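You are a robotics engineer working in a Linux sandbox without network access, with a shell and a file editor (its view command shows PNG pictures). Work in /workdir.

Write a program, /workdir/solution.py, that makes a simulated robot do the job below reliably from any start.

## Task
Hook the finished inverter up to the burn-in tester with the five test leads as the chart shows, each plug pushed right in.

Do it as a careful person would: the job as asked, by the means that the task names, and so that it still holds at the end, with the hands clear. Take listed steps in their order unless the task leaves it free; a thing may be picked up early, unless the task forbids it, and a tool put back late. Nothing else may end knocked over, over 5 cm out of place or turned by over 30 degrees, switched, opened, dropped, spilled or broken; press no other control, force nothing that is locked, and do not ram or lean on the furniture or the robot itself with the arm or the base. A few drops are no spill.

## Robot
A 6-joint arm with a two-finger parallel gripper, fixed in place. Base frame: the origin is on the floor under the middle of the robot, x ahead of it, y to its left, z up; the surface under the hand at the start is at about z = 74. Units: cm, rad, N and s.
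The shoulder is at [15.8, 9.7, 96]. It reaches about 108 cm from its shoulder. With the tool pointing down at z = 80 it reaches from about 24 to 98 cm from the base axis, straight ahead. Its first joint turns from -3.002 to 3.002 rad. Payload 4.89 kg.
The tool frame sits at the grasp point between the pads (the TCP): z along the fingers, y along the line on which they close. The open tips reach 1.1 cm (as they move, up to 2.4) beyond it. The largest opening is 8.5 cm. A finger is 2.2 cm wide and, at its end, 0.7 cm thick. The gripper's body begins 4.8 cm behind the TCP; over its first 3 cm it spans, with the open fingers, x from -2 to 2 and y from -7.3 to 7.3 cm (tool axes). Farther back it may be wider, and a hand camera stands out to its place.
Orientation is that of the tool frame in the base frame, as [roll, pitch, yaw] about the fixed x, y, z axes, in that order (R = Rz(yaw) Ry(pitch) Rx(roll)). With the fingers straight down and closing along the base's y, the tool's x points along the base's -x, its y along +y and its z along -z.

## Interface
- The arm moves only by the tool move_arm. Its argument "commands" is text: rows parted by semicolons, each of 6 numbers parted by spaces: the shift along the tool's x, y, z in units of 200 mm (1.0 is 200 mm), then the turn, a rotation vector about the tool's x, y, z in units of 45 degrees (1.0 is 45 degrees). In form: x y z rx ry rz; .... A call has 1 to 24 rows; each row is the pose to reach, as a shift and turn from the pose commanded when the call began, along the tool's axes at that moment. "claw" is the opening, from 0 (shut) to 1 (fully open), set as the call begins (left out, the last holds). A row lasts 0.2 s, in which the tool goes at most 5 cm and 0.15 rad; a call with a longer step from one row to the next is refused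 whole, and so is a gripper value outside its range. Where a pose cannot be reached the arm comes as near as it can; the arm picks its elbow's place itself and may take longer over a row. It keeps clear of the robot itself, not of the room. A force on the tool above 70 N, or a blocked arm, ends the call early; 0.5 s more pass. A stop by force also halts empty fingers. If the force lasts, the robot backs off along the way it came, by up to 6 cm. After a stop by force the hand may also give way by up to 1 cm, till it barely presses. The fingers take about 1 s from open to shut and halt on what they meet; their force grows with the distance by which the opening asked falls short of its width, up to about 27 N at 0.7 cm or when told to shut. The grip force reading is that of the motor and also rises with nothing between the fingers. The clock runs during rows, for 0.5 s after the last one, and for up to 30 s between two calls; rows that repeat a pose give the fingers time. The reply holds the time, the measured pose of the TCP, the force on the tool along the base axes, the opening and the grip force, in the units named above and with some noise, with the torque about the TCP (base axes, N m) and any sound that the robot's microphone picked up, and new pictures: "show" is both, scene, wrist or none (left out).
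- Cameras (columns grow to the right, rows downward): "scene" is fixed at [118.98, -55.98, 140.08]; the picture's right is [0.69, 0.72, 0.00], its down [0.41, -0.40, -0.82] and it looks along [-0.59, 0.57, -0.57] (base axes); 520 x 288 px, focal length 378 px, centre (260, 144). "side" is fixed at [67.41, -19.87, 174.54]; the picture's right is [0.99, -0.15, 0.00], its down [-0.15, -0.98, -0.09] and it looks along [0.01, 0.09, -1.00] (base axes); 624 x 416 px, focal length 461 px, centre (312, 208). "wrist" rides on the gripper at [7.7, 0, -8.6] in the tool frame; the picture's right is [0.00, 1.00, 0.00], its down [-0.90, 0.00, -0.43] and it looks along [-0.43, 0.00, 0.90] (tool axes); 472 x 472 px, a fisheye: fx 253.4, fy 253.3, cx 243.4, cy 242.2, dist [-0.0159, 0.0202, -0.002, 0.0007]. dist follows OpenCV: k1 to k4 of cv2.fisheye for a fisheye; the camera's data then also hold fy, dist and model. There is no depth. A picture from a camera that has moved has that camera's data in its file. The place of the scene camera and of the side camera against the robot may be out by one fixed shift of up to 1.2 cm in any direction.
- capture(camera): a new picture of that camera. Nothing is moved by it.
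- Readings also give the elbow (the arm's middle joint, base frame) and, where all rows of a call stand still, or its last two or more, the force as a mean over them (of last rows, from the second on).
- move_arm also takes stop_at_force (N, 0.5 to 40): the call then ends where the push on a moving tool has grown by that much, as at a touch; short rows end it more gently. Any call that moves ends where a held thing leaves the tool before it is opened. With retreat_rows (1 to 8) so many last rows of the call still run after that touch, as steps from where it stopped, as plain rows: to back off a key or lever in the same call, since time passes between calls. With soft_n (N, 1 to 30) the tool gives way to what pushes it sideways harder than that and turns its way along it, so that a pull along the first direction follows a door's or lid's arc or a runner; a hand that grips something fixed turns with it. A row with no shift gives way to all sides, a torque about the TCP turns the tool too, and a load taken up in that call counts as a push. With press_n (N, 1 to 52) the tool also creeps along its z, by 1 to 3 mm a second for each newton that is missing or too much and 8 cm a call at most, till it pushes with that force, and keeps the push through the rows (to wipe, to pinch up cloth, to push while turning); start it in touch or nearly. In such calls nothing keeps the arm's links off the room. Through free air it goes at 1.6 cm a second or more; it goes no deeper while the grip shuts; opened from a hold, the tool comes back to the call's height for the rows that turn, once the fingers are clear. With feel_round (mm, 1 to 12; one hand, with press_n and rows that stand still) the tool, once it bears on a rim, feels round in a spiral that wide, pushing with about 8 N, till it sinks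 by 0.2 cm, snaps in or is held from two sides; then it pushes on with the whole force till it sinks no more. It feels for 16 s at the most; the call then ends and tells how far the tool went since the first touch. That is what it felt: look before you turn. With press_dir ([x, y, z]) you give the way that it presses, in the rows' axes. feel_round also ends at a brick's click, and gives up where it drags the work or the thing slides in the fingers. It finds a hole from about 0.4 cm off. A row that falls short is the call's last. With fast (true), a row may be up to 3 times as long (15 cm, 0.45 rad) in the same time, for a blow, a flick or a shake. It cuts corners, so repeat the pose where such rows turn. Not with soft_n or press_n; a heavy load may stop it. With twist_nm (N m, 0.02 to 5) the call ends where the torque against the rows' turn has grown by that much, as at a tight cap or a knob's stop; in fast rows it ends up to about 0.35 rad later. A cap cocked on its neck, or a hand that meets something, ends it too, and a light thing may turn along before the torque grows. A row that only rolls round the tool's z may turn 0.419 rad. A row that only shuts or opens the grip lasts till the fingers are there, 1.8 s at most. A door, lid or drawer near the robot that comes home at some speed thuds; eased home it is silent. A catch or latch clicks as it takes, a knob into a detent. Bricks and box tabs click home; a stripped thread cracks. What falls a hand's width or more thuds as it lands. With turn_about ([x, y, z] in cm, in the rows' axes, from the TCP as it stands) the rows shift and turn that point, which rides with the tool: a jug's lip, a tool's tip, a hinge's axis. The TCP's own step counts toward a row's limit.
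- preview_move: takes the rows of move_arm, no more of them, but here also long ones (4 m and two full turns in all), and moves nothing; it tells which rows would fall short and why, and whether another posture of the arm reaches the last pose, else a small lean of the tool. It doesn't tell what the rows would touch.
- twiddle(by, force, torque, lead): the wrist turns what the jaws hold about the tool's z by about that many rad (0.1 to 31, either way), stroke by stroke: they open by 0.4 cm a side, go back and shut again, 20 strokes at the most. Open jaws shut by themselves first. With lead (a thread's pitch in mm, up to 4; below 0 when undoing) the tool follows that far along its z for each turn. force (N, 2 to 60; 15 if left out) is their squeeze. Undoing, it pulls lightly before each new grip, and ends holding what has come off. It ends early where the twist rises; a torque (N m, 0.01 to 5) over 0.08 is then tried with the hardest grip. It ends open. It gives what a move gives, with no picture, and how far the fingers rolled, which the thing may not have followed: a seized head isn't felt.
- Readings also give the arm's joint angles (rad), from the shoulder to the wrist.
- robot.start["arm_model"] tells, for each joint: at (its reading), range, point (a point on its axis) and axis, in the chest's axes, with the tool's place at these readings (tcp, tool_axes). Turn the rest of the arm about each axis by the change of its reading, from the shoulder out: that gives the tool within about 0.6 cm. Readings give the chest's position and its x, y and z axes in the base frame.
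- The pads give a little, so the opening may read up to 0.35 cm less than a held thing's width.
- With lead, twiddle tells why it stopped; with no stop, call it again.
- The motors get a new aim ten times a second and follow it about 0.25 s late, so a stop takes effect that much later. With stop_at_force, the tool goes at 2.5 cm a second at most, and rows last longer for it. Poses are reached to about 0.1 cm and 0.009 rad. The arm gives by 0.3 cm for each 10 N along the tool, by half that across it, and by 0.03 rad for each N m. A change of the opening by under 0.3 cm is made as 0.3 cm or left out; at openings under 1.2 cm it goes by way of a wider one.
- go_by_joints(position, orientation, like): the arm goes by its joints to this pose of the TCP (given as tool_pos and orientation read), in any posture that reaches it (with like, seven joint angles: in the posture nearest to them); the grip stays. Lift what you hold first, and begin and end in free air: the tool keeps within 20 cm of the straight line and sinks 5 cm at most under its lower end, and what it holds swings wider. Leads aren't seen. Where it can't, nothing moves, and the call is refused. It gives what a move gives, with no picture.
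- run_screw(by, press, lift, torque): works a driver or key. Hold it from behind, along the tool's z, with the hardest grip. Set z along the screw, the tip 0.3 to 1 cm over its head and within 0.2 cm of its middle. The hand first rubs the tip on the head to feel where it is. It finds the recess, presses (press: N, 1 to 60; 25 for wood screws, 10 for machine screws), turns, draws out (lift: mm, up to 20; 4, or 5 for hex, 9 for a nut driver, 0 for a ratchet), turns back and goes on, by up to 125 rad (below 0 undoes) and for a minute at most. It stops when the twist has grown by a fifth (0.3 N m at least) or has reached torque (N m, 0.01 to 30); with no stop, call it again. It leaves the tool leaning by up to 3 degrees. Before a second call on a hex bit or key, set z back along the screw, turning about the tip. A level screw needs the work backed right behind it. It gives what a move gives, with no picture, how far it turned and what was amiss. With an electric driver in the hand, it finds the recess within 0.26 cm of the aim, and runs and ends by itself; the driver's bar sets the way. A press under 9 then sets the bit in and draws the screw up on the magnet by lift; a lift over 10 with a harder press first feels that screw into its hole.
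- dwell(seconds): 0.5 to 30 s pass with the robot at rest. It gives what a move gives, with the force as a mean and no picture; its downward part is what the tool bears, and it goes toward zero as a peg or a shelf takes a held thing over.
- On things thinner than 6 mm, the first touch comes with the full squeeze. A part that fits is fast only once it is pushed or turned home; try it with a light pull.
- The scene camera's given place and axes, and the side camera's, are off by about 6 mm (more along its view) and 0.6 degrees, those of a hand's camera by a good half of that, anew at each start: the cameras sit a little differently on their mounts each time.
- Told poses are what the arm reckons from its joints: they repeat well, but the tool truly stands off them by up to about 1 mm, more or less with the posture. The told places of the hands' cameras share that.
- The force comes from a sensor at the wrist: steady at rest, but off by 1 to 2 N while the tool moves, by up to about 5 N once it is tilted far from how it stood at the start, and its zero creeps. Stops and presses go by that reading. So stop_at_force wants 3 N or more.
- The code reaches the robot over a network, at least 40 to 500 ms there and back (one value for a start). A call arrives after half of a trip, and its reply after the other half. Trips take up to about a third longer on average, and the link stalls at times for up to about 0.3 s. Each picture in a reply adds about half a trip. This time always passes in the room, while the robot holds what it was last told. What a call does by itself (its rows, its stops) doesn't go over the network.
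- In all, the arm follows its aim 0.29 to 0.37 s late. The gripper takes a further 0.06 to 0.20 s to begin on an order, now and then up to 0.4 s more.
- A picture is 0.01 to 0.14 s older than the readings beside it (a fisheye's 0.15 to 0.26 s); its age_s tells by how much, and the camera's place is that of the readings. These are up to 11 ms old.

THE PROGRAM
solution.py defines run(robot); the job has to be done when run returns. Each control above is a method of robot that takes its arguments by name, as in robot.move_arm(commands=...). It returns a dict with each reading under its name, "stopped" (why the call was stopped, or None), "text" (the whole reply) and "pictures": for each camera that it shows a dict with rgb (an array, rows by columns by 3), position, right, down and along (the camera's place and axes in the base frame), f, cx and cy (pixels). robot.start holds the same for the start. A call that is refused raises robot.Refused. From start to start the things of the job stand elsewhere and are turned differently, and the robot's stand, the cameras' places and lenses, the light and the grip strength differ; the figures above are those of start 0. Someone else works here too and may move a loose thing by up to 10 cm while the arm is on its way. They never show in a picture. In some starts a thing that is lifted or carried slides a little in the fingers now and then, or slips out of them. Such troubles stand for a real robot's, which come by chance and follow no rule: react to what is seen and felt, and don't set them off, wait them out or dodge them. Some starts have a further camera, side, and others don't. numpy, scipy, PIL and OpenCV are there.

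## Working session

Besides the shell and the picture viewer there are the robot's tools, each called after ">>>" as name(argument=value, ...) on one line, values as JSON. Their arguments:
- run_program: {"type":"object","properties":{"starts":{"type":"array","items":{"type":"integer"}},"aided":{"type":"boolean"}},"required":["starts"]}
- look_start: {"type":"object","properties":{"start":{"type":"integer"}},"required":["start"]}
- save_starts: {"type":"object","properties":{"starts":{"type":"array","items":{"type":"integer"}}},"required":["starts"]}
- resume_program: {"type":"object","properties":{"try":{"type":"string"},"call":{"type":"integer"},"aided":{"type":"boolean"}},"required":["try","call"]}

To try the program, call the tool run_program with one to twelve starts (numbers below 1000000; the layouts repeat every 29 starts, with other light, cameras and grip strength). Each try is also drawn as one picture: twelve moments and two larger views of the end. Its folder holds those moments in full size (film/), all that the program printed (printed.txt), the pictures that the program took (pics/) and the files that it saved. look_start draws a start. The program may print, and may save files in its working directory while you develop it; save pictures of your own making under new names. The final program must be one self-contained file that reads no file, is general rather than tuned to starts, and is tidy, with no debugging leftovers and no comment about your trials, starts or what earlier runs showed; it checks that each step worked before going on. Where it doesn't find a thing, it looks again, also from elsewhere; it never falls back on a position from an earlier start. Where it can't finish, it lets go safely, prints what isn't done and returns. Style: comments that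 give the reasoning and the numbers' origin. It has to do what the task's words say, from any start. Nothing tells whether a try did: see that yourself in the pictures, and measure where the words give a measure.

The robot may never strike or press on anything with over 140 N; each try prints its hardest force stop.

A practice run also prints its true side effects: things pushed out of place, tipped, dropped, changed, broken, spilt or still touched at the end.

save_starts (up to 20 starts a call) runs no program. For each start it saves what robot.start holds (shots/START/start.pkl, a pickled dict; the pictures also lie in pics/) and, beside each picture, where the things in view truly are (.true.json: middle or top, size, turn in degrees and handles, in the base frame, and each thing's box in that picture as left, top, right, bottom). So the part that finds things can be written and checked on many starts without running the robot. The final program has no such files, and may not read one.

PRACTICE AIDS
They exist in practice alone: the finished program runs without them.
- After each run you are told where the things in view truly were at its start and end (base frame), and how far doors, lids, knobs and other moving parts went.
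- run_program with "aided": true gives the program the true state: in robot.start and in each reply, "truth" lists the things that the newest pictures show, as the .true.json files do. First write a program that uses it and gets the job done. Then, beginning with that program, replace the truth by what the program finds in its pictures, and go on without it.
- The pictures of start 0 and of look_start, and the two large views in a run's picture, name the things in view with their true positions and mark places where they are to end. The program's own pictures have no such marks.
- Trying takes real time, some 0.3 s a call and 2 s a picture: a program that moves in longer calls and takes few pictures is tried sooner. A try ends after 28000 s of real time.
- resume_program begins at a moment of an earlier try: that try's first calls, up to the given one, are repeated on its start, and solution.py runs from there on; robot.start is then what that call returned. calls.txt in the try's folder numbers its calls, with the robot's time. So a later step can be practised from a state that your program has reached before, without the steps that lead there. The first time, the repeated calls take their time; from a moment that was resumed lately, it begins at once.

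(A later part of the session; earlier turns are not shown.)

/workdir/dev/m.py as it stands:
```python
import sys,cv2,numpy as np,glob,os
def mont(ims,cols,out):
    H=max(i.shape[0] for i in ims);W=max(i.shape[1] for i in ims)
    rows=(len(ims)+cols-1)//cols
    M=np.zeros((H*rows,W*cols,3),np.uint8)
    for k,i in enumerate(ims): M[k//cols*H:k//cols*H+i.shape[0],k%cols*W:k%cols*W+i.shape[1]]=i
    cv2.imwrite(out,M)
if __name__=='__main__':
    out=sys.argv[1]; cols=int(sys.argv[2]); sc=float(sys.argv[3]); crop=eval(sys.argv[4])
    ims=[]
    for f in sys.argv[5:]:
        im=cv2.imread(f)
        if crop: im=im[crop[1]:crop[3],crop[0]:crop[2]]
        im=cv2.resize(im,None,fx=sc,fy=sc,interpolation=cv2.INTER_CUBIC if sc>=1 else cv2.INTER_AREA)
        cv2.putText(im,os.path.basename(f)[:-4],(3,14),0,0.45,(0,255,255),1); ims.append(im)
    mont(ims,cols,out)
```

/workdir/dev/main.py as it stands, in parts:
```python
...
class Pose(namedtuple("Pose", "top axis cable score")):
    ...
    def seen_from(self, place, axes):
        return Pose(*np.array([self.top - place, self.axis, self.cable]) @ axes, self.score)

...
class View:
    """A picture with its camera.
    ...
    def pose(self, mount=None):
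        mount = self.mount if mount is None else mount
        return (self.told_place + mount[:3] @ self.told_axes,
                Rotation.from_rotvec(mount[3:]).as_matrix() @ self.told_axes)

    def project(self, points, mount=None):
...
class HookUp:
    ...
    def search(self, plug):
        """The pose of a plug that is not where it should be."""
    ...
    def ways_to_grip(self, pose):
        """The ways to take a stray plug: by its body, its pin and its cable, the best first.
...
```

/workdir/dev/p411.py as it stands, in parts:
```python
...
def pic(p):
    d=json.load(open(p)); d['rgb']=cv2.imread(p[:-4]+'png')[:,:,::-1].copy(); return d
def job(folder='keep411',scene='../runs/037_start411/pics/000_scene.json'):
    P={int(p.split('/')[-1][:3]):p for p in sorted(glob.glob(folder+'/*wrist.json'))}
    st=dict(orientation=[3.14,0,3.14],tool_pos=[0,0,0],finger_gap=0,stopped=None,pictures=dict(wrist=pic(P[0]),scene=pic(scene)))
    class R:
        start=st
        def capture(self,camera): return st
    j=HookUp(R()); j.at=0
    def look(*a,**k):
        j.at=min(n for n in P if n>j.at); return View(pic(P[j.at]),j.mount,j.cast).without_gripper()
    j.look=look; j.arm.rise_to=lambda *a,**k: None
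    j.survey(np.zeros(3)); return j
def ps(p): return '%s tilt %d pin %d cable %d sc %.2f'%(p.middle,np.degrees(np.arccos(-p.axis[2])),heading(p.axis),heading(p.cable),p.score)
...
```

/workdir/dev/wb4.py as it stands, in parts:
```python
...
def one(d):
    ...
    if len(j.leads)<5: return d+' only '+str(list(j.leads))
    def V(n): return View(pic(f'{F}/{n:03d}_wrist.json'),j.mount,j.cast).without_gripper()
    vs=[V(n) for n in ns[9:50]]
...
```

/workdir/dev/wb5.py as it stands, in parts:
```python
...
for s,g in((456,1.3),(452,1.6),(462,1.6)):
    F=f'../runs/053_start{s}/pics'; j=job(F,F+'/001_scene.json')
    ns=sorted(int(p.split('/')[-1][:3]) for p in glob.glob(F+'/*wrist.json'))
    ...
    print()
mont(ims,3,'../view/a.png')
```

>>> run_program(starts=[463,668])

```text
start 463: the program ran to its end; ended at 573 s after 238 calls; force stops 0; side effects: none; picture: runs/063_start463/film.png
truly, at the start (base frame, cm): red test lead middle [74.0, -4.7, 75.1]; red plug middle [53.5, -4.8, 76.9], turned 0.0 degrees; red plug middle [94.5, -4.8, 76.9], turned 180.0 degrees; black test lead middle [74.0, -1.9, 75.0]; black plug middle [50.9, -2.1, 76.9], turned 0.0 degrees; black plug middle [97.1, -2.1, 76.9], turned 180.0 degrees; brown test lead middle [74.0, 0.7, 75.1]; brown plug middle [53.5, 0.6, 76.9], turned 0.0 degrees; brown plug middle [94.5, 0.6, 76.9], turned 180.0 degrees; blue test lead middle [74.0, 3.5, 75.0]; blue plug middle [50.9, 3.3, 76.9], turned 0.0 degrees; blue plug middle [97.1, 3.3, 76.9], turned -180.0 degrees; green test lead middle [74.0, 6.1, 75.1]; green plug middle [53.5, 6.0, 76.9], turned 0.0 degrees; green plug middle [94.5, 6.0, 76.9], turned 180.0 degrees; door lever middle [13.9, 47.2, 102.1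], turned to -0.0 degrees (shut 0.0, open 40.0)
truly, at the end (base frame, cm): red test lead middle [65.8, 8.9, 77.5]; red plug middle [52.9, 13.6, 79.9], turned -73.0 degrees; red plug middle [79.5, 19.8, 79.9], turned -143.0 degrees; black test lead middle [72.6, 7.5, 77.6]; black plug middle [57.1, 13.6, 79.9], turned -57.0 degrees; black plug middle [84.8, 19.8, 79.9], turned -140.0 degrees; brown test lead middle [75.8, 6.0, 76.9]; brown plug middle [61.3, 13.6, 79.9], turned -69.0 degrees; brown plug middle [90.2, 13.6, 79.9], turned -109.0 degrees; blue test lead middle [71.4, 4.0, 76.7]; blue plug middle [65.5, 13.6, 79.9], turned -77.0 degrees; blue plug middle [84.8, 13.6, 79.9], turned -107.0 degrees; green test lead middle [74.3, 4.9, 76.4]; green plug middle [69.7, 13.6, 79.9], turned -76.0 degrees; green plug middle [79.5, 13.6, 79.9], turned -105.0 degrees; burn-in tester middle [87.5, 16.6, 76.6], turned 0.0 degrees
truly, parts that move: door lever turns from 0 (shut) to 40 (open) degrees: -0 at the start, -0 to -0 on the way, -0 at the end; light switch rocker turns from -7 (shut) to 7 (open) degrees: 7 at the start, 7 to 7 on the way, 7 at the end
All five leads are plugged in.

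start 668: the program ran to its end; ended at 705 s after 328 calls; force stops 0; side effects: none; picture: runs/063_start668/film.png
truly, at the start (base frame, cm): red test lead middle [69.0, -19.7, 75.1]; red plug middle [48.5, -19.8, 76.9], turned 0.0 degrees; red plug middle [89.5, -19.8, 76.9], turned 180.0 degrees; black test lead middle [69.0, -16.9, 75.0]; black plug middle [45.9, -17.1, 76.9], turned 0.0 degrees; black plug middle [92.1, -17.1, 76.9], turned 180.0 degrees; brown test lead middle [69.0, -14.3, 75.1]; brown plug middle [48.5, -14.4, 76.9], turned 0.0 degrees; brown plug middle [89.5, -14.4, 76.9], turned 180.0 degrees; blue test lead middle [69.0, -11.5, 75.0]; blue plug middle [45.9, -11.7, 76.9], turned 0.0 degrees; blue plug middle [92.1, -11.7, 76.9], turned -180.0 degrees; green test lead middle [69.0, -8.9, 75.1]; green plug middle [48.5, -9.0, 76.9], turned 0.0 degrees; green plug middle [89.5, -9.0, 76.9], turned 180.0 degrees; hook-up chart middle [69.0, 19.1, 87.3], turned 0.0 degrees
truly, at the end (base frame, cm): red test lead middle [62.8, -5.3, 77.5]; red plug middle [47.9, -1.4, 79.9], turned -16.0 degrees; red plug middle [74.5, 4.8, 79.9], turned -143.0 degrees; black test lead middle [67.7, -7.5, 77.6]; black plug middle [52.1, -1.4, 79.9], turned -52.0 degrees; black plug middle [79.8, 4.8, 79.9], turned -141.0 degrees; brown test lead middle [70.6, -9.0, 76.8]; brown plug middle [56.3, -1.4, 79.9], turned -67.0 degrees; brown plug middle [85.2, -1.4, 79.9], turned -115.0 degrees; blue test lead middle [66.3, -11.2, 76.7]; blue plug middle [60.5, -1.4, 79.9], turned -80.0 degrees; blue plug middle [79.8, -1.4, 79.9], turned -114.0 degrees; green test lead middle [69.3, -10.1, 76.4]; green plug middle [64.7, -1.4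, 79.9], turned -79.0 degrees; green plug middle [74.5, -1.4, 79.9], turned -103.0 degrees; burn-in tester middle [82.5, 1.6, 76.6], turned 0.0 degrees
The red lead's plug for the inverter: the pin did not find the hole.
The red lead's plug for the inverter: it is held awkwardly and is first laid on its box.
All five leads are plugged in.
```

```bash
cd /workdir && cp dev/main_v11.py solution.py && md5sum solution.py && awk 'length>120' solution.py; diff dev/main_v9.py solution.py; python -m pyflakes solution.py 2>&1 | head
```

```text
b1eb86f89a9aa531c277a6df3d5336e4  solution.py
180c180
<     """A picture with its camera. `mount` corrects the told pose: a shift and a turn in camera axes."""
---
>     """A picture with its camera.
182,183c182,186
<     def __init__(self, picture, mount):
<         self.rgb = picture["rgb"].astype(np.float32)
---
>     `mount` corrects the told pose by a shift and a turn in camera axes; `cast` is how the camera shows grey.
>     """
> 
>     def __init__(self, picture, mount, cast=1.0):
>         self.rgb = (picture["rgb"] / cast).astype(np.float32)
260c263,264
<     light = np.log(view.sample(points).min(-1) + 8)
---
>     grey = view.sample(points).min(-1)
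>     light = np.log(grey + 8) + 0.25 * ramp(grey, 235, 250)      # what shows as white is lighter still
278a283,289
> def colour_cast(view, places):
>     """The tint of the inverter's top, a neutral grey: the ground round the five darkest of the sockets' places."""
>     grounds = np.nanmedian(view.sample(places[:, None] + 1.5 * spokes(16)), 1)
>     grey = np.median(sorted(grounds, key=sum)[:len(COLOURS)], 0)
>     return grey / grey.mean()
> 
> 
429,430c440,441
<     Shade and gloss leave the hue alone, so it is compared with `hues`, taken from the socket rings
<     in the same light. Black has no hue; it is just darker than all that is round it.
---
>     With the colour cast taken out, shade and gloss leave the hue alone, so it is compared with `hues`,
>     taken from the socket rings. Black has no hue; it is just darker than all that is round it.
695a707
>         self.cast = np.ones(3)
723c735
<         return View(self.arm.reply["pictures"]["wrist"], self.mount).without_gripper()
---
>         return View(self.arm.reply["pictures"]["wrist"], self.mount, self.cast).without_gripper()
758a771
>                     self.cast *= colour_cast(view, places)
1028c1041
<         self.arm.snapped = False
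---
>         plug.home = self.arm.snapped = False
1263c1276,1278
<                 plug.home = plug.home and Sighting(views, colour, self.hues).stands_in(plug.socket)
---
>                 if plug.home and not Sighting(views, colour, self.hues).stands_in(plug.socket):
>                     with contextlib.suppress(Setback):      # a touch settles it, and harms no plug that is in
>                         self.press_on_top(plug)
python3.13: No module named pyflakes
```

>>> run_program(starts=[470,471,472,473,474,475,476,477,478,479,480,481])

```text
start 470: the program ran to its end; ended at 381 s after 172 calls; force stops 0; side effects: none; picture: runs/064_start470/film.png
truly, at the start (base frame, cm): red test lead middle [69.0, -9.7, 75.1]; red plug middle [48.5, -9.8, 76.9], turned 0.0 degrees; red plug middle [89.5, -9.8, 76.9], turned 180.0 degrees; black test lead middle [69.0, -7.0, 75.0]; black plug middle [45.9, -7.1, 76.9], turned 0.0 degrees; black plug middle [92.1, -7.1, 76.9], turned 180.0 degrees; brown test lead middle [69.0, -4.3, 75.1]; brown plug middle [48.5, -4.4, 76.9], turned 0.0 degrees; brown plug middle [89.5, -4.4, 76.9], turned 180.0 degrees; blue test lead middle [69.0, -1.6, 75.0]; blue plug middle [45.9, -1.7, 76.9], turned 0.0 degrees; blue plug middle [92.1, -1.7, 76.9], turned 180.0 degrees; green test lead middle [69.0, 1.1, 75.1]; green plug middle [48.5, 1.0, 76.9], turned 0.0 degrees; green plug middle [89.5, 1.0, 76.9], turned 180.0 degrees; hook-up chart middle [69.0, 29.0, 87.3], turned 0.0 degrees
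truly, at the end (base frame, cm): red test lead middle [60.9, 3.9, 77.4]; red plug middle [47.9, 8.6, 79.9], turned -70.0 degrees; red plug middle [74.5, 14.8, 79.9], turned -145.0 degrees; black test lead middle [67.6, 2.6, 77.6]; black plug middle [52.1, 8.6, 79.9], turned -54.0 degrees; black plug middle [79.8, 14.8, 79.9], turned -147.0 degrees; brown test lead middle [70.7, 0.9, 76.9]; brown plug middle [56.3, 8.6, 79.9], turned -68.0 degrees; brown plug middle [85.2, 8.6, 79.9], turned -112.0 degrees; blue test lead middle [66.4, -1.0, 76.7]; blue plug middle [60.5, 8.6, 79.9], turned -73.0 degrees; blue plug middle [79.8, 8.6, 79.9], turned -110.0 degrees; green test lead middle [69.3, 0.0, 76.4]; green plug middle [64.7, 8.6, 79.9], turned -74.0 degrees; green plug middle [74.5, 8.6, 79.9], turned -107.0 degrees; burn-in tester middle [82.5, 11.6, 76.6], turned 0.0 degrees
All five leads are plugged in.

start 471: the program ran to its end; ended at 363 s after 172 calls; force stops 0; side effects: none; picture: runs/064_start471/film.png
truly, at the start (base frame, cm): red test lead middle [79.0, -9.7, 75.1]; red plug middle [58.5, -9.8, 76.9], turned 0.0 degrees; red plug middle [99.5, -9.8, 76.9], turned 180.0 degrees; black test lead middle [79.0, -6.9, 75.0]; black plug middle [55.9, -7.1, 76.9], turned 0.0 degrees; black plug middle [102.1, -7.1, 76.9], turned 180.0 degrees; brown test lead middle [79.0, -4.3, 75.1]; brown plug middle [58.5, -4.4, 76.9], turned 0.0 degrees; brown plug middle [99.5, -4.4, 76.9], turned 180.0 degrees; blue test lead middle [79.0, -1.5, 75.0]; blue plug middle [55.9, -1.7, 76.9], turned 0.0 degrees; blue plug middle [102.1, -1.7, 76.9], turned -180.0 degrees; green test lead middle [79.0, 1.1, 75.1]; green plug middle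 [58.5, 1.0, 76.9], turned 0.0 degrees; green plug middle [99.5, 1.0, 76.9], turned 180.0 degrees; finished inverter middle [65.5, 11.6, 76.6], turned 0.0 degrees
truly, at the end (base frame, cm): red test lead middle [70.8, 3.9, 77.5]; red plug middle [57.9, 8.6, 79.9], turned -71.0 degrees; red plug middle [84.5, 14.8, 79.9], turned -145.0 degrees; black test lead middle [77.6, 2.5, 77.6]; black plug middle [62.1, 8.6, 79.9], turned -55.0 degrees; black plug middle [89.8, 14.8, 79.9], turned -144.0 degrees; brown test lead middle [80.6, 1.0, 76.9]; brown plug middle [66.3, 8.6, 79.9], turned -68.0 degrees; brown plug middle [95.2, 8.6, 79.9], turned -114.0 degrees; blue test lead middle [76.4, -1.0, 76.7]; blue plug middle [70.5, 8.6, 79.9], turned -73.0 degrees; blue plug middle [89.8, 8.6, 79.9], turned -108.0 degrees; green test lead middle [79.3, 0.0, 76.4]; green plug middle [74.7, 8.6, 79.9], turned -74.0 degrees; green plug middle [84.5, 8.6, 79.9], turned -107.0 degrees; burn-in tester middle [92.5, 11.6, 76.6], turned 0.0 degrees
All five leads are plugged in.

start 472: the program ran to its end; ended at 348 s after 174 calls; force stops 0; side effects: none; picture: runs/064_start472/film.png
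truly, at the start (base frame, cm): red test lead middle [74.0, 0.3, 75.1]; red plug middle [53.5, 0.2, 76.9], turned 0.0 degrees; red plug middle [94.5, 0.2, 76.9], turned 180.0 degrees; black test lead middle [74.0, 3.1, 75.0]; black plug middle [50.9, 2.9, 76.9], turned 0.0 degrees; black plug middle [97.1, 2.9, 76.9], turned 180.0 degrees; brown test lead middle [74.0, 5.7, 75.1]; brown plug middle [53.5, 5.6, 76.9], turned 0.0 degrees; brown plug middle [94.5, 5.6, 76.9], turned 180.0 degrees; blue test lead middle [74.0, 8.5, 75.0]; blue plug middle [50.9, 8.3, 76.9], turned 0.0 degrees; blue plug middle [97.1, 8.3, 76.9], turned -180.0 degrees; green test lead middle [74.0, 11.1, 75.1]; green plug middle [53.5, 11.0, 76.9], turned 0.0 degrees; green plug middle [94.5, 11.0, 76.9], turned 180.0 degrees; finished inverter middle [60.5, 21.6, 76.6], turned 0.0 degrees
truly, at the end (base frame, cm): red test lead middle [65.9, 13.9, 77.4]; red plug middle [52.9, 18.6, 79.9], turned -69.0 degrees; red plug middle [79.5, 24.8, 79.9], turned -145.0 degrees; black test lead middle [72.6, 12.6, 77.6]; black plug middle [57.1, 18.6, 79.9], turned -54.0 degrees; black plug middle [84.8, 24.8, 79.9], turned -145.0 degrees; brown test lead middle [75.6, 11.0, 76.9]; brown plug middle [61.3, 18.6, 79.9], turned -69.0 degrees; brown plug middle [90.2, 18.6, 79.9], turned -112.0 degrees; blue test lead middle [71.4, 9.0, 76.7]; blue plug middle [65.5, 18.6, 79.9], turned -73.0 degrees; blue plug middle [84.8, 18.6, 80.0], turned -110.0 degrees; green test lead middle [74.3, 10.1, 76.4]; green plug middle [69.7, 18.6, 79.9], turned -74.0 degrees; green plug middle [79.5, 18.6, 79.9], turned -106.0 degrees; burn-in tester middle [87.5, 21.6, 76.6], turned 0.0 degrees
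All five leads are plugged in.

start 473: the program ran to its end; ended at 401 s after 200 calls; force stops 0; side effects: none; picture: runs/064_start473/film.png
truly, at the start (base frame, cm): red test lead middle [79.0, -14.7, 75.1]; red plug middle [58.5, -14.8, 76.9], turned 0.0 degrees; red plug middle [99.5, -14.8, 76.9], turned 180.0 degrees; black test lead middle [79.0, -11.9, 75.0]; black plug middle [55.9, -12.1, 76.9], turned 0.0 degrees; black plug middle [102.1, -12.1, 76.9], turned 180.0 degrees; brown test lead middle [79.0, -9.3, 75.1]; brown plug middle [58.5, -9.4, 76.9], turned 0.0 degrees; brown plug middle [99.5, -9.4, 76.9], turned 180.0 degrees; blue test lead middle [79.0, -6.5, 75.0]; blue plug middle [55.9, -6.7, 76.9], turned 0.0 degrees; blue plug middle [102.1, -6.7, 76.9], turned -180.0 degrees; green test lead middle [79.0, -3.9, 75.1]; green plug middle [58.5, -4.0, 76.9], turned 0.0 degrees; green plug middle [99.5, -4.0, 76.9], turned 180.0 degrees
truly, at the end (base frame, cm): red test lead middle [70.9, -1.1, 77.5]; red plug middle [57.9, 3.6, 79.9], turned -69.0 degrees; red plug middle [84.5, 9.8, 79.9], turned -144.0 degrees; black test lead middle [77.6, -2.5, 77.6]; black plug middle [62.1, 3.6, 79.9], turned -57.0 degrees; black plug middle [89.8, 9.8, 79.9], turned -142.0 degrees; brown test lead middle [80.9, -4.0, 76.9]; brown plug middle [66.3, 3.6, 79.9], turned -68.0 degrees; brown plug middle [95.2, 3.6, 79.9], turned -107.0 degrees; blue test lead middle [76.4, -6.0, 76.7]; blue plug middle [70.5, 3.6, 80.0], turned -75.0 degrees; blue plug middle [89.8, 3.6, 79.9], turned -110.0 degrees; green test lead middle [79.3, -5.0, 76.4]; green plug middle [74.7, 3.6, 79.9], turned -75.0 degrees; green plug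 middle [84.5, 3.6, 79.9], turned -106.0 degrees; burn-in tester middle [92.5, 6.6, 76.6], turned 0.0 degrees
All five leads are plugged in.

start 474: the program ran to its end; ended at 386 s after 172 calls; force stops 0; side effects: none; picture: runs/064_start474/film.png
truly, at the start (base frame, cm): red test lead middle [74.0, -4.7, 75.1]; red plug middle [53.5, -4.8, 76.9], turned 0.0 degrees; red plug middle [94.5, -4.8, 76.9], turned 180.0 degrees; black test lead middle [74.0, -1.9, 75.0]; black plug middle [50.9, -2.1, 76.9], turned 0.0 degrees; black plug middle [97.1, -2.1, 76.9], turned 180.0 degrees; brown test lead middle [74.0, 0.7, 75.1]; brown plug middle [53.5, 0.6, 76.9], turned 0.0 degrees; brown plug middle [94.5, 0.6, 76.9], turned 180.0 degrees; blue test lead middle [74.0, 3.5, 75.0]; blue plug middle [50.9, 3.3, 76.9], turned 0.0 degrees; blue plug middle [97.1, 3.3, 76.9], turned -180.0 degrees; green test lead middle [74.0, 6.1, 75.1]; green plug middle [53.5, 6.0, 76.9], turned 0.0 degrees; green plug middle [94.5, 6.0, 76.9], turned 180.0 degrees; finished inverter middle [60.5, 16.6, 76.6], turned 0.0 degrees
truly, at the end (base frame, cm): red test lead middle [65.8, 8.9, 77.5]; red plug middle [52.9, 13.6, 79.9], turned -72.0 degrees; red plug middle [79.5, 19.8, 79.9], turned -144.0 degrees; black test lead middle [72.5, 7.5, 77.6]; black plug middle [57.1, 13.6, 79.9], turned -58.0 degrees; black plug middle [84.8, 19.8, 79.9], turned -144.0 degrees; brown test lead middle [75.8, 6.0, 76.9]; brown plug middle [61.3, 13.6, 79.9], turned -69.0 degrees; brown plug middle [90.2, 13.6, 79.9], turned -108.0 degrees; blue test lead middle [71.4, 4.1, 76.7]; blue plug middle [65.5, 13.6, 79.9], turned -74.0 degrees; blue plug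 middle [84.8, 13.6, 79.9], turned -107.0 degrees; green test lead middle [74.3, 4.9, 76.4]; green plug middle [69.7, 13.6, 79.9], turned -74.0 degrees; green plug middle [79.5, 13.6, 79.9], turned -107.0 degrees; burn-in tester middle [87.5, 16.6, 76.6], turned 0.0 degrees
All five leads are plugged in.

start 475: the program ran to its end; ended at 1152 s after 561 calls; force stops 0; side effects: none; picture: runs/064_start475/film.png
truly, at the start (base frame, cm): red test lead middle [74.0, -14.7, 75.1]; red plug middle [53.5, -14.8, 76.9], turned 0.0 degrees; red plug middle [94.5, -14.8, 76.9], turned 180.0 degrees; black test lead middle [74.0, -11.9, 75.0]; black plug middle [50.9, -12.1, 76.9], turned 0.0 degrees; black plug middle [97.1, -12.1, 76.9], turned 180.0 degrees; brown test lead middle [74.0, -9.3, 75.1]; brown plug middle [53.5, -9.4, 76.9], turned 0.0 degrees; brown plug middle [94.5, -9.4, 76.9], turned 180.0 degrees; blue test lead middle [74.0, -6.5, 75.0]; blue plug middle [50.9, -6.7, 76.9], turned 0.0 degrees; blue plug middle [97.1, -6.7, 76.9], turned -180.0 degrees; green test lead middle [74.0, -3.9, 75.1]; green plug middle [53.5, -4.0, 76.9], turned 0.0 degrees; green plug middle [94.5, -4.0, 76.9], turned 180.0 degrees
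truly, at the end (base frame, cm): red test lead middle [65.8, -1.1, 77.6]; red plug middle [52.9, 3.6, 79.9], turned -72.0 degrees; red plug middle [79.5, 9.8, 79.9], turned -146.0 degrees; black test lead middle [71.1, -2.7, 77.9]; black plug middle [57.1, 3.6, 79.9], turned -70.0 degrees; black plug middle [84.8, 9.8, 79.9], turned -144.0 degrees; brown test lead middle [75.7, -4.1, 76.9]; brown plug middle [61.3, 3.6, 79.9], turned -71.0 degrees; brown plug middle [90.2, 3.6, 79.9], turned -110.0 degrees; blue test lead middle [70.5, -2.0, 77.4]; blue plug middle [65.1, 5.7, 80.0], turned 115.0 degrees; blue plug middle [84.8, 3.6, 79.9], turned -110.0 degrees; green test lead middle [74.4, -5.0, 76.4]; green plug middle [69.7, 3.6, 79.9], turned -84.0 degrees; green plug middle [79.5, 3.6, 79.9], turned -98.0 degrees; burn-in tester middle [87.5, 6.6, 76.6], turned 0.0 degrees
The blue lead's plug for the inverter: the pin did not find the hole.
The blue lead's plug for the inverter: the pin did not find the hole.
The blue lead's plug for the inverter: the pin did not find the hole.
The blue lead's plug for the inverter: it does not sit in its socket.
The blue lead's plug for the inverter: it does not sit in its socket.
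The blue lead's plug for the inverter: it is held awkwardly and is first laid on its box.
The blue lead's plug for the inverter: it does not sit in its socket.
The blue lead's plug for the inverter: it is held awkwardly and is first laid on its box.
The blue lead's plug for the inverter: it does not sit in its socket.
Not done: blue lead's plug for the inverter.

start 476: the program ran to its end; ended at 351 s after 167 calls; force stops 0; side effects: none; picture: runs/064_start476/film.png
truly, at the start (base frame, cm): red test lead middle [74.0, -19.7, 75.1]; red plug middle [53.5, -19.8, 76.9], turned 0.0 degrees; red plug middle [94.5, -19.8, 76.9], turned 180.0 degrees; black test lead middle [74.0, -16.9, 75.0]; black plug middle [50.9, -17.1, 76.9], turned 0.0 degrees; black plug middle [97.1, -17.1, 76.9], turned 180.0 degrees; brown test lead middle [74.0, -14.3, 75.1]; brown plug middle [53.5, -14.4, 76.9], turned 0.0 degrees; brown plug middle [94.5, -14.4, 76.9], turned 180.0 degrees; blue test lead middle [74.0, -11.5, 75.0]; blue plug middle [50.9, -11.7, 76.9], turned 0.0 degrees; blue plug middle [97.1, -11.7, 76.9], turned -180.0 degrees; green test lead middle [74.0, -8.9, 75.1]; green plug middle [53.5, -9.0, 76.9], turned 0.0 degrees; green plug middle [94.5, -9.0, 76.9], turned 180.0 degrees
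truly, at the end (base frame, cm): red test lead middle [65.8, -6.1, 77.5]; red plug middle [52.9, -1.4, 79.9], turned -71.0 degrees; red plug middle [79.5, 4.8, 79.9], turned -145.0 degrees; black test lead middle [72.6, -7.5, 77.6]; black plug middle [57.1, -1.4, 79.9], turned -56.0 degrees; black plug middle [84.8, 4.8, 79.9], turned -143.0 degrees; brown test lead middle [75.8, -9.0, 76.9]; brown plug middle [61.3, -1.4, 79.9], turned -69.0 degrees; brown plug middle [90.2, -1.4, 79.9], turned -108.0 degrees; blue test lead middle [71.4, -11.0, 76.7]; blue plug middle [65.5, -1.4, 79.9], turned -73.0 degrees; blue plug middle [84.8, -1.4, 79.9], turned -107.0 degrees; green test lead middle [74.3, -10.0, 76.4]; green plug middle [69.7, -1.4, 79.9], turned -74.0 degrees; green plug middle [79.5, -1.4, 80.0], turned -107.0 degrees; burn-in tester middle [87.5, 1.6, 76.6], turned 0.0 degrees
All five leads are plugged in.

start 477: the program ran to its end; ended at 406 s after 169 calls; force stops 0; side effects: none; picture: runs/064_start477/film.png
truly, at the start (base frame, cm): red test lead middle [74.0, -9.7, 75.1]; red plug middle [53.5, -9.8, 76.9], turned 0.0 degrees; red plug middle [94.5, -9.8, 76.9], turned 180.0 degrees; black test lead middle [74.0, -6.9, 75.0]; black plug middle [50.9, -7.1, 76.9], turned 0.0 degrees; black plug middle [97.1, -7.1, 76.9], turned 180.0 degrees; brown test lead middle [74.0, -4.3, 75.1]; brown plug middle [53.5, -4.4, 76.9], turned 0.0 degrees; brown plug middle [94.5, -4.4, 76.9], turned 180.0 degrees; blue test lead middle [74.0, -1.5, 75.0]; blue plug middle [50.9, -1.7, 76.9], turned 0.0 degrees; blue plug middle [97.1, -1.7, 76.9], turned -180.0 degrees; green test lead middle [74.0, 1.1, 75.1]; green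 plug middle [53.5, 1.0, 76.9], turned 0.0 degrees; green plug middle [94.5, 1.0, 76.9], turned 180.0 degrees; finished inverter middle [60.5, 11.6, 76.6], turned 0.0 degrees
truly, at the end (base frame, cm): red test lead middle [65.8, 3.9, 77.5]; red plug middle [52.9, 8.6, 79.9], turned -73.0 degrees; red plug middle [79.5, 14.8, 80.0], turned -145.0 degrees; black test lead middle [72.6, 2.5, 77.6]; black plug middle [57.1, 8.6, 79.9], turned -56.0 degrees; black plug middle [84.8, 14.8, 79.9], turned -143.0 degrees; brown test lead middle [75.8, 1.0, 76.9]; brown plug middle [61.3, 8.6, 79.9], turned -68.0 degrees; brown plug middle [90.2, 8.6, 79.9], turned -108.0 degrees; blue test lead middle [71.4, -1.0, 76.7]; blue plug middle [65.5, 8.6, 79.9], turned -73.0 degrees; blue plug middle [84.8, 8.6, 79.9], turned -109.0 degrees; green test lead middle [74.4, 0.0, 76.4]; green plug middle [69.7, 8.6, 79.9], turned -74.0 degrees; green plug middle [79.5, 8.6, 79.9], turned -106.0 degrees; burn-in tester middle [87.5, 11.6, 76.6], turned 0.0 degrees
All five leads are plugged in.

start 478: the program ran to its end; ended at 383 s after 170 calls; force stops 0; side effects: none; picture: runs/064_start478/film.png
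truly, at the start (base frame, cm): red test lead middle [69.0, -9.7, 75.1]; red plug middle [48.5, -9.8, 76.9], turned 0.0 degrees; red plug middle [89.5, -9.8, 76.9], turned 180.0 degrees; black test lead middle [69.0, -6.9, 75.0]; black plug middle [45.9, -7.1, 76.9], turned 0.0 degrees; black plug middle [92.1, -7.1, 76.9], turned 180.0 degrees; brown test lead middle [69.0, -4.3, 75.1]; brown plug middle [48.5, -4.4, 76.9], turned 0.0 degrees; brown plug middle [89.5, -4.4, 76.9], turned 180.0 degrees; blue test lead middle [69.0, -1.5, 75.0]; blue plug middle [45.9, -1.7, 76.9], turned 0.0 degrees; blue plug middle [92.1, -1.7, 76.9], turned -180.0 degrees; green test lead middle [69.0, 1.1, 75.1]; green plug middle [48.5, 1.0, 76.9], turned 0.0 degrees; green plug middle [89.5, 1.0, 76.9], turned 180.0 degrees; light switch rocker middle [45.0, 38.4, 119.3], turned to 7.0 degrees (shut -7.0, open 7.0)
truly, at the end (base frame, cm): red test lead middle [60.9, 3.9, 77.5]; red plug middle [47.9, 8.6, 79.9], turned -71.0 degrees; red plug middle [74.5, 14.8, 79.9], turned -146.0 degrees; black test lead middle [67.5, 2.6, 77.6]; black plug middle [52.1, 8.6, 79.9], turned -57.0 degrees; black plug middle [79.8, 14.8, 79.9], turned -146.0 degrees; brown test lead middle [70.9, 1.0, 76.9]; brown plug middle [56.3, 8.6, 79.9], turned -69.0 degrees; brown plug middle [85.2, 8.6, 79.9], turned -107.0 degrees; blue test lead middle [66.4, -1.0, 76.7]; blue plug middle [60.5, 8.6, 79.9], turned -73.0 degrees; blue plug middle [79.8, 8.6, 79.9], turned -107.0 degrees; green test lead middle [69.3, -0.1, 76.4]; green plug middle [64.7, 8.6, 79.9], turned -74.0 degrees; green plug middle [74.5, 8.6, 79.9], turned -107.0 degrees; burn-in tester middle [82.5, 11.6, 76.6],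 turned 0.0 degrees
truly, parts that move: light switch rocker turns from -7 (shut) to 7 (open) degrees: 7 at the start, 7 to 7 on the way, 7 at the end
All five leads are plugged in.

start 479: the program ran to its end; ended at 347 s after 172 calls; force stops 0; side effects: none; picture: runs/064_start479/film.png
truly, at the start (base frame, cm): red test lead middle [79.0, -9.7, 75.1]; red plug middle [58.5, -9.8, 76.9], turned 0.0 degrees; red plug middle [99.5, -9.8, 76.9], turned 180.0 degrees; black test lead middle [79.0, -7.0, 75.0]; black plug middle [55.9, -7.1, 76.9], turned 0.0 degrees; black plug middle [102.1, -7.1, 76.9], turned 180.0 degrees; brown test lead middle [79.0, -4.3, 75.1]; brown plug middle [58.5, -4.4, 76.9], turned 0.0 degrees; brown plug middle [99.5, -4.4, 76.9], turned 180.0 degrees; blue test lead middle [79.0, -1.6, 75.0]; blue plug middle [55.9, -1.7, 76.9], turned 0.0 degrees; blue plug middle [102.1, -1.7, 76.9], turned 180.0 degrees; green test lead middle [79.0, 1.1, 75.1]; green plug middle [58.5, 1.0, 76.9], turned 0.0 degrees; green plug middle [99.5, 1.0, 76.9], turned 180.0 degrees; finished inverter middle [65.5, 11.6, 76.6], turned 0.0 degrees
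truly, at the end (base frame, cm): red test lead middle [70.8, 3.9, 77.5]; red plug middle [57.9, 8.6, 79.9], turned -72.0 degrees; red plug middle [84.5, 14.8, 79.9], turned -145.0 degrees; black test lead middle [77.6, 2.5, 77.6]; black plug middle [62.1, 8.6, 79.9], turned -56.0 degrees; black plug middle [89.8, 14.8, 79.9], turned -142.0 degrees; brown test lead middle [80.7, 0.9, 76.9]; brown plug middle [66.3, 8.6, 79.9], turned -69.0 degrees; brown plug middle [95.2, 8.6, 79.9], turned -112.0 degrees; blue test lead middle [76.4, -1.0, 76.7]; blue plug middle [70.5, 8.6, 79.9], turned -74.0 degrees; blue plug middle [89.8, 8.6, 79.9], turned -106.0 degrees; green test lead middle [79.3, -0.1, 76.4]; green plug middle [74.7, 8.6, 79.9], turned -75.0 degrees; green plug middle [84.5, 8.6, 79.9], turned -107.0 degrees; burn-in tester middle [92.5, 11.6, 76.6], turned 0.0 degrees
All five leads are plugged in.

start 480: the program ran to its end; ended at 332 s after 166 calls; force stops 0; side effects: none; picture: runs/064_start480/film.png
truly, at the start (base frame, cm): red test lead middle [74.0, 0.3, 75.1]; red plug middle [53.5, 0.2, 76.9], turned 0.0 degrees; red plug middle [94.5, 0.2, 76.9], turned 180.0 degrees; black test lead middle [74.0, 3.0, 75.0]; black plug middle [50.9, 2.9, 76.9], turned 0.0 degrees; black plug middle [97.1, 2.9, 76.9], turned 180.0 degrees; brown test lead middle [74.0, 5.7, 75.1]; brown plug middle [53.5, 5.6, 76.9], turned 0.0 degrees; brown plug middle [94.5, 5.6, 76.9], turned 180.0 degrees; blue test lead middle [74.0, 8.4, 75.0]; blue plug middle [50.9, 8.3, 76.9], turned 0.0 degrees; blue plug middle [97.1, 8.3, 76.9], turned 180.0 degrees; green test lead middle [74.0, 11.1, 75.1]; green plug middle [53.5, 11.0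, 76.9], turned 0.0 degrees; green plug middle [94.5, 11.0, 76.9], turned 180.0 degrees; door lever middle [13.9, 52.2, 102.1], turned to -0.0 degrees (shut 0.0, open 40.0)
truly, at the end (base frame, cm): red test lead middle [65.9, 13.9, 77.4]; red plug middle [52.9, 18.6, 79.9], turned -71.0 degrees; red plug middle [79.5, 24.8, 79.9], turned -145.0 degrees; black test lead middle [72.6, 12.6, 77.6]; black plug middle [57.1, 18.6, 79.9], turned -55.0 degrees; black plug middle [84.8, 24.8, 79.9], turned -148.0 degrees; brown test lead middle [75.5, 10.9, 76.8]; brown plug middle [61.3, 18.6, 79.9], turned -69.0 degrees; brown plug middle [90.2, 18.6, 79.9], turned -116.0 degrees; blue test lead middle [71.3, 9.0, 76.7]; blue plug middle [65.5, 18.6, 79.9], turned -73.0 degrees; blue plug middle [84.8, 18.6, 79.9], turned -110.0 degrees; green test lead middle [74.3, 10.0, 76.4]; green plug middle [69.7, 18.6, 79.9], turned -75.0 degrees; green plug middle [79.5, 18.6, 79.9], turned -107.0 degrees; burn-in tester middle [87.5, 21.6, 76.6], turned 0.0 degrees
truly, parts that move: door lever turns from 0 (shut) to 40 (open) degrees: -0 at the start, -0 to -0 on the way, -0 at the end
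All five leads are plugged in.

start 481: the program ran to its end; ended at 352 s after 169 calls; force stops 0; side effects: none; picture: runs/064_start481/film.png
truly, at the start (base frame, cm): red test lead middle [79.0, -14.7, 75.1]; red plug middle [58.5, -14.8, 76.9], turned 0.0 degrees; red plug middle [99.5, -14.8, 76.9], turned 180.0 degrees; black test lead middle [79.0, -11.9, 75.0]; black plug middle [55.9, -12.1, 76.9], turned 0.0 degrees; black plug middle [102.1, -12.1, 76.9], turned 180.0 degrees; brown test lead middle [79.0, -9.3, 75.1]; brown plug middle [58.5, -9.4, 76.9], turned 0.0 degrees; brown plug middle [99.5, -9.4, 76.9], turned 180.0 degrees; blue test lead middle [79.0, -6.5, 75.0]; blue plug middle [55.9, -6.7, 76.9], turned 0.0 degrees; blue plug middle [102.1, -6.7, 76.9], turned -180.0 degrees; green test lead middle [79.0, -3.9, 75.1]; green plug middle [58.5, -4.0, 76.9], turned 0.0 degrees; green plug middle [99.5, -4.0, 76.9], turned 180.0 degrees; door lever middle [18.9, 37.2, 102.1], turned to -0.0 degrees (shut 0.0, open 40.0)
truly, at the end (base frame, cm): red test lead middle [70.8, -1.1, 77.5]; red plug middle [57.9, 3.6, 79.9], turned -71.0 degrees; red plug middle [84.5, 9.8, 79.9], turned -144.0 degrees; black test lead middle [77.6, -2.5, 77.6]; black plug middle [62.1, 3.6, 79.9], turned -55.0 degrees; black plug middle [89.8, 9.8, 79.9], turned -142.0 degrees; brown test lead middle [80.9, -4.0, 76.9]; brown plug middle [66.3, 3.6, 79.9], turned -69.0 degrees; brown plug middle [95.2, 3.6, 79.9], turned -106.0 degrees; blue test lead middle [76.5, -6.0, 76.7]; blue plug middle [70.5, 3.6, 79.9], turned -74.0 degrees; blue plug middle [89.8, 3.6, 79.9], turned -106.0 degrees; green test lead middle [79.3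, -5.0, 76.4]; green plug middle [74.7, 3.6, 79.9], turned -74.0 degrees; green plug middle [84.5, 3.6, 79.9], turned -107.0 degrees; burn-in tester middle [92.5, 6.6, 76.6], turned 0.0 degrees
truly, parts that move: door lever turns from 0 (shut) to 40 (open) degrees: -0 at the start, -0 to -0 on the way, -0 at the end
All five leads are plugged in.
```

```bash
cd /workdir/dev; P=../runs/064_start475/pics; ls $P | grep wrist.png | cut -c1-3 | tr '\n' ' '; echo; cat spy.py; echo ----; cat force.py; echo ----; cat watch.py; echo ----; cat exph.py; echo ---; cat lean.py; echo ---; cat sh.py
```

```text
000 003 005 006 007 009 010 012 013 016 019 027 038 047 060 069 119 120 121 122 124 125 127 128 130 131 139 141 188 190 191 192 193 194 196 197 198 200 206 255 262 271 272 273 274 275 276 279 280 281 282 288 323 324 325 326 327 328 331 332 333 334 340 357 358 359 360 361 363 365 366 367 368 370 371 372 373 386 387 388 389 390 391 393 394 395 396 403 428 429 430 431 432 433 436 437 438 439 452 453 454 456 457 458 459 461 462 463 464 470 471 488 495 503 510 519 527 555 563 570 577 584 592 600 601 602 603 604 605 607 608 609 610 611 612 614 615 616 617 619 620 

_run = run
def run(robot):
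    import pickle, inspect
    log = [('start', {}, robot.start)]
    class Spy:
        start = robot.start
        Refused = robot.Refused
        def __getattr__(self, name):
            def call(**kw):
                reply = getattr(robot, name)(**kw)
                fr = inspect.stack()[1:8]
                plug = next((f.frame.f_locals['plug'] for f in fr if 'plug' in f.frame.f_locals), None)
                tag = '<'.join(f.function for f in fr if f.function not in ('move', 'travel', 'run', 'work', '_run', '<module>'))
                log.append(((plug.colour + ' ' + plug.box.name[0].upper() + ' ' if plug else '') + tag, kw, reply))
                return reply
            return call
    try:
        _run(Spy())
    finally:
        pickle.dump(log, open('log.pkl', 'wb'))
----

_plain = run
class _Done(BaseException): pass
def run(robot):
    seed = int(abs(robot.start['pictures']['scene']['position'][0]) * 1000)
    rng = np.random.default_rng(seed)
    saved = draw, travel, search, connect = HookUp.draw_out, Arm.travel, HookUp.search, HookUp.connect
    plan = {(c, ['inverter', 'tester'][rng.integers(2)]): rng.uniform(0, 1) ** 1.5 * 2 for c in rng.choice(COLOURS, NDROPS, replace=False)}
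    state = dict(phase=None, extra=0)
    dropped = []; seen = []; note = Arm.note
    def noting(self, reply):
        T = reply.get('truth') or []
        seen.extend(T['things'] if isinstance(T, dict) else T); note(self, reply)
    Arm.note = noting
    slides = set(list(plan)[:NSLIDES]); shut = Arm.shut_on
    def shutting(self, pose):
        if not state.pop('slide', False): return shut(self, pose)
        p0, R0 = self.place, self.axes
        a, d = rng.uniform(3, 15) * rng.choice([-1, 1]), rng.uniform(0.1, 1.2)
        if np.hypot(*p0[:2]) > 90: a = -abs(a) * np.sign((R0 @ turn([0, 1, 0], 1))[2, 2] - R0[2, 2]) * -1
        travel(self, p0 + d * UP, R0 @ turn([0, 1, 0], a)); self.move(claw=0)
        self.held = pose.seen_from(p0, R0); print('FORCED SLIDE %.1f cm %d deg' % (d, a))
    Arm.shut_on = shutting
    def draw_out(self, plug, pose):
        state.update(phase=plan.pop((plug.colour, plug.box.name), None), count=0)
        if state['phase'] is not None:
            dropped.append(plug)
            if (plug.colour, plug.box.name) in slides: state.update(phase=None, slide=True)
        return draw(self, plug, pose)
    def dropping(self, place=None, axes=None, **kw):
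        if state['phase'] is not None and self.holds_plug():
            state['count'] += 1
            f = state['phase'] - (state['count'] - 2)
            if f < 1:
                state['phase'] = None; p0, R0 = self.aim
                R = R0 if axes is None else R0 @ Rotation.from_rotvec(f * Rotation.from_matrix(R0.T @ axes).as_rotvec()).as_matrix()
                travel(self, p0 + f * (np.array(place) - p0), R)
                self.move(claw=0.22, rest=2); self.move(claw=0)
                raise Setback('FORCED DROP')
        travel(self, place, axes, **kw)
    def searching(self, plug):
        seen.clear(); p = search(self, plug)
        print(' found', (p.middle - self.centre + [71, 5.2, 79.2]).round(1), 'tilt %d pin %d sc %.2f' % (np.degrees(np.arccos(-p.axis[2])), heading(p.axis), p.score), end=' ')
        c = p.top + 2.5 * p.axis
        t = min((t for t in seen if t['name'] == plug.colour + ' plug'), key=lambda t: distance(t['centre'], c), default=None)
        print('err %s z %.1f tilt %s' % ((c - t['centre']).round(2), t['centre'][2], t.get('tilt')) if t else '')
        return p
    def connecting(self, plug):
        state['extra'] += plug.tries > 1
        if state['extra'] > EXTRA: print('GAVE UP'); raise _Done
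        connect(self, plug)
        if plug.tries > 1: print(' HOME', plug.tries)
        if not plan and all(p.home for p in dropped): print('ALL RECOVERED'); raise _Done
    HookUp.draw_out, Arm.travel, HookUp.search, HookUp.connect = draw_out, dropping, searching, connecting
    try: _plain(robot)
    except _Done: pass
    finally: HookUp.draw_out, Arm.travel, HookUp.search, HookUp.connect = saved; Arm.shut_on = shut; Arm.note = note
NDROPS, NSLIDES, EXTRA = 5, 3, 9
----

_plain = run
def run(robot):
    search, note = HookUp.search, Arm.note
    seen = []
    def noting(self, reply):
        T = reply.get('truth') or []
        seen.extend(T['things'] if isinstance(T, dict) else T); note(self, reply)
    def searching(self, plug):
        seen.clear(); p = search(self, plug)
        print(' found', (p.middle - self.centre + [71, 5.2, 79.2]).round(1), 'tilt %d pin %d sc %.2f' % (np.degrees(np.arccos(-p.axis[2])), heading(p.axis), p.score), end=' ')
        c = p.top + 2.5 * p.axis
        t = min((t for t in seen if t['name'] == plug.colour + ' plug'), key=lambda t: distance(t['centre'], c), default=None)
        print('err %s z %.1f tilt %s' % ((c - t['centre']).round(2), t['centre'][2], t.get('tilt')) if t else '')
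        return p
    HookUp.search, Arm.note = searching, noting
    try: _plain(robot)
    finally: HookUp.search, Arm.note = search, note
----

np.set_printoptions(precision=2,suppress=True,linewidth=200)
def mkarm(robot):
    a = Arm.__new__(Arm); a.robot, a.aim, a.held, a.snapped = robot, None, None, False; a.note(robot.start); return a
def say(a, tag=''):
    r = a.reply
    print(tag, a.place, 'l%.1f' % np.degrees(np.arccos(min(1,-a.axes[2,2]))), r['ft_force'], r['ft_torque'], r['finger_gap'], r.get('heard',''), (r['stopped'] or '')[15:70])
def truth(a, colour):
    r = a.robot.capture(camera='wrist'); T = r.get('truth') or []; T = T['things'] if isinstance(T, dict) else T
    for t in T:
        if t['name'] == colour + ' plug' and distance(t['centre'], a.place) < 6: print('  truth', t['centre'], 'tilt', t.get('tilt'))
---

_run2 = run
def run(robot):
    import pickle
    dump = pickle.dump
    pickle.dump = lambda log, f: dump([(t, k, {x: y for x, y in r.items() if x != 'pictures'}) for t, k, r in log], f)
    try: _run2(robot)
    finally: pickle.dump = dump
---
from lg import *
def rows(L,a,b):
    for i in range(a,b):
        t,k,r=L[i]
        if 'tool_pos' not in r: continue
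        R=Rotation.from_euler('xyz',r['orientation']).as_matrix()
        print(i,t.replace('dropping<','')[:26],' '.join(f'{x[:4]}={y}' for x,y in k.items() if x not in('commands','press_dir','show')),G(r).round(1),'l%d'%np.degrees(np.arccos(min(1,-R[2,2]))),'F',r['ft_force'],'g',r['finger_gap'],r['gripper_force'],r.get('heard',''),(r['stopped'] or '')[15:40])
```

```bash
cd /workdir/dev && cat > p475.py <<'EOF'
from p411 import *
from m import mont
F='../runs/064_start475/pics'
j=job(F,F+'/001_scene.json'); print(j.centre,j.mount,j.cast)
for p in j.leads['green']: p.home=True;p.tries=1
b=j.leads['blue'][0]; print(b.socket,b.rack.top)
def V(n): return View(pic(f'{F}/{n:03d}_wrist.json'),j.mount,j.cast)
ims=[]
def crop(n,pt,pose=None):
    v=V(n); c=v.project(pt).round().astype(int); im=cv2.copyMakeBorder(cv2.imread(f'{F}/{n:03d}_wrist.png'),100,100,100,100,0)
    o=im[c[1]+35:c[1]+165,c[0]+35:c[0]+165]; o=cv2.resize(o,None,fx=1.7,fy=1.7,interpolation=cv2.INTER_CUBIC)
    if pose is not None:
        a,t=[tuple(((v.project(x)-c+65)*1.7).astype(int)) for x in (pose.top,pose.tip)]
        cv2.line(o,a,t,(0,255,255),1)
    cv2.putText(o,str(n),(3,14),0,0.45,(0,0,255),1); return o
for t,a in enumerate((118,187,270,322,356,385,427,452)):
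    b.tries=t+2; j.at=a
    if t>=2: j.leads['blue'][1].home=True; j.leads['blue'][1].tries=1
    p=j.search(b); print(b.tries,a,ps(p),b.socket,j.at)
    ns=[n for n in sorted(int(q.split('/')[-1][:3]) for q in glob.glob(F+'/*wrist.json')) if n<=j.at][-4:]
    ims+=[crop(n,p.middle,p) for n in ns]
    w=j.ways_to_grip(p)[0]; h=p.seen_from(w.place,w.axes); print('    way',w.drawbacks,w.place,'held lean %.0f'%h.lean,h.tip)
mont(ims,8,'../view/a.png')
EOF
python -W ignore p475.py; P=../runs/064_start475/pics; python m.py ../view/b.png 6 1.1 "(110,120,370,380)" $P/069_wrist.png $P/141_wrist.png $P/206_wrist.png $P/288_wrist.png $P/340_wrist.png $P/403_wrist.png
```

```text
[75.89  5.07 79.3 ] [-0.12 -0.01  0.49 -0.   -0.    0.  ] [1.02 1.   0.98]
[65.48  3.53 79.3 ] [50.9  -6.76 79.5 ]
2 118 [65.66  9.22 80.06] tilt 90 pin 121 cable -148 sc 0.41 [65.5   3.57 79.3 ] 131
    way (0, np.False_, False, True) [66.14  8.45 81.15] held lean -64 [-3.4   0.    2.87]
3 187 [63.2   7.82 80.43] tilt 90 pin -62 cable 23 sc 0.23 [65.56  3.59 79.3 ] 200
    way (0, np.False_, False, False) [62.77  8.63 81.52] held lean -64 [-3.4  -0.    2.87]
4 270 [64.82  7.83 80.07] tilt 75 pin 26 cable 121 sc 0.35 [65.5   3.57 79.3 ] 282
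    way (0, np.False_, False, False) [63.99  7.46 81.24] held lean -49 [-2.86  0.22  3.67]
5 322 [65.88  4.39 80.12] tilt 75 pin -49 cable 51 sc 0.20 [65.48  3.57 79.3 ] 334
    way (0, np.False_, False, False) [65.5   4.86 81.16] held lean -62 [-3.35  0.15  2.74]
6 356 [65.45  3.41 80.1 ] tilt 75 pin -48 cable -62 sc 0.14 [65.46  3.56 79.3 ] 373
    way (0, np.False_, True, False) [65.26  3.63 80.93] held lean -75 [-3.57  0.15  1.71]
7 385 [61.96  8.45 79.88] tilt 75 pin -24 cable 70 sc 0.29 [65.48  3.62 79.3 ] 396
    way (0, np.False_, False, False) [61.15  8.85 81.05] held lean -49 [-2.86  0.21  3.67]
8 427 [65.53  3.52 80.09] tilt 75 pin -45 cable 49 sc 0.15 [65.51  3.56 79.3 ] 439
    way (0, np.False_, True, False) [64.92  4.19 81.26] held lean -49 [-2.86  0.16  3.68]
9 452 [63.96  6.93 80.12] tilt 75 pin 48 cable 151 sc 0.24 [65.53  3.55 79.3 ] 464
    way (0, np.False_, False, False) [63.55  6.49 81.16] held lean -62 [-3.35  0.17  2.74]
```

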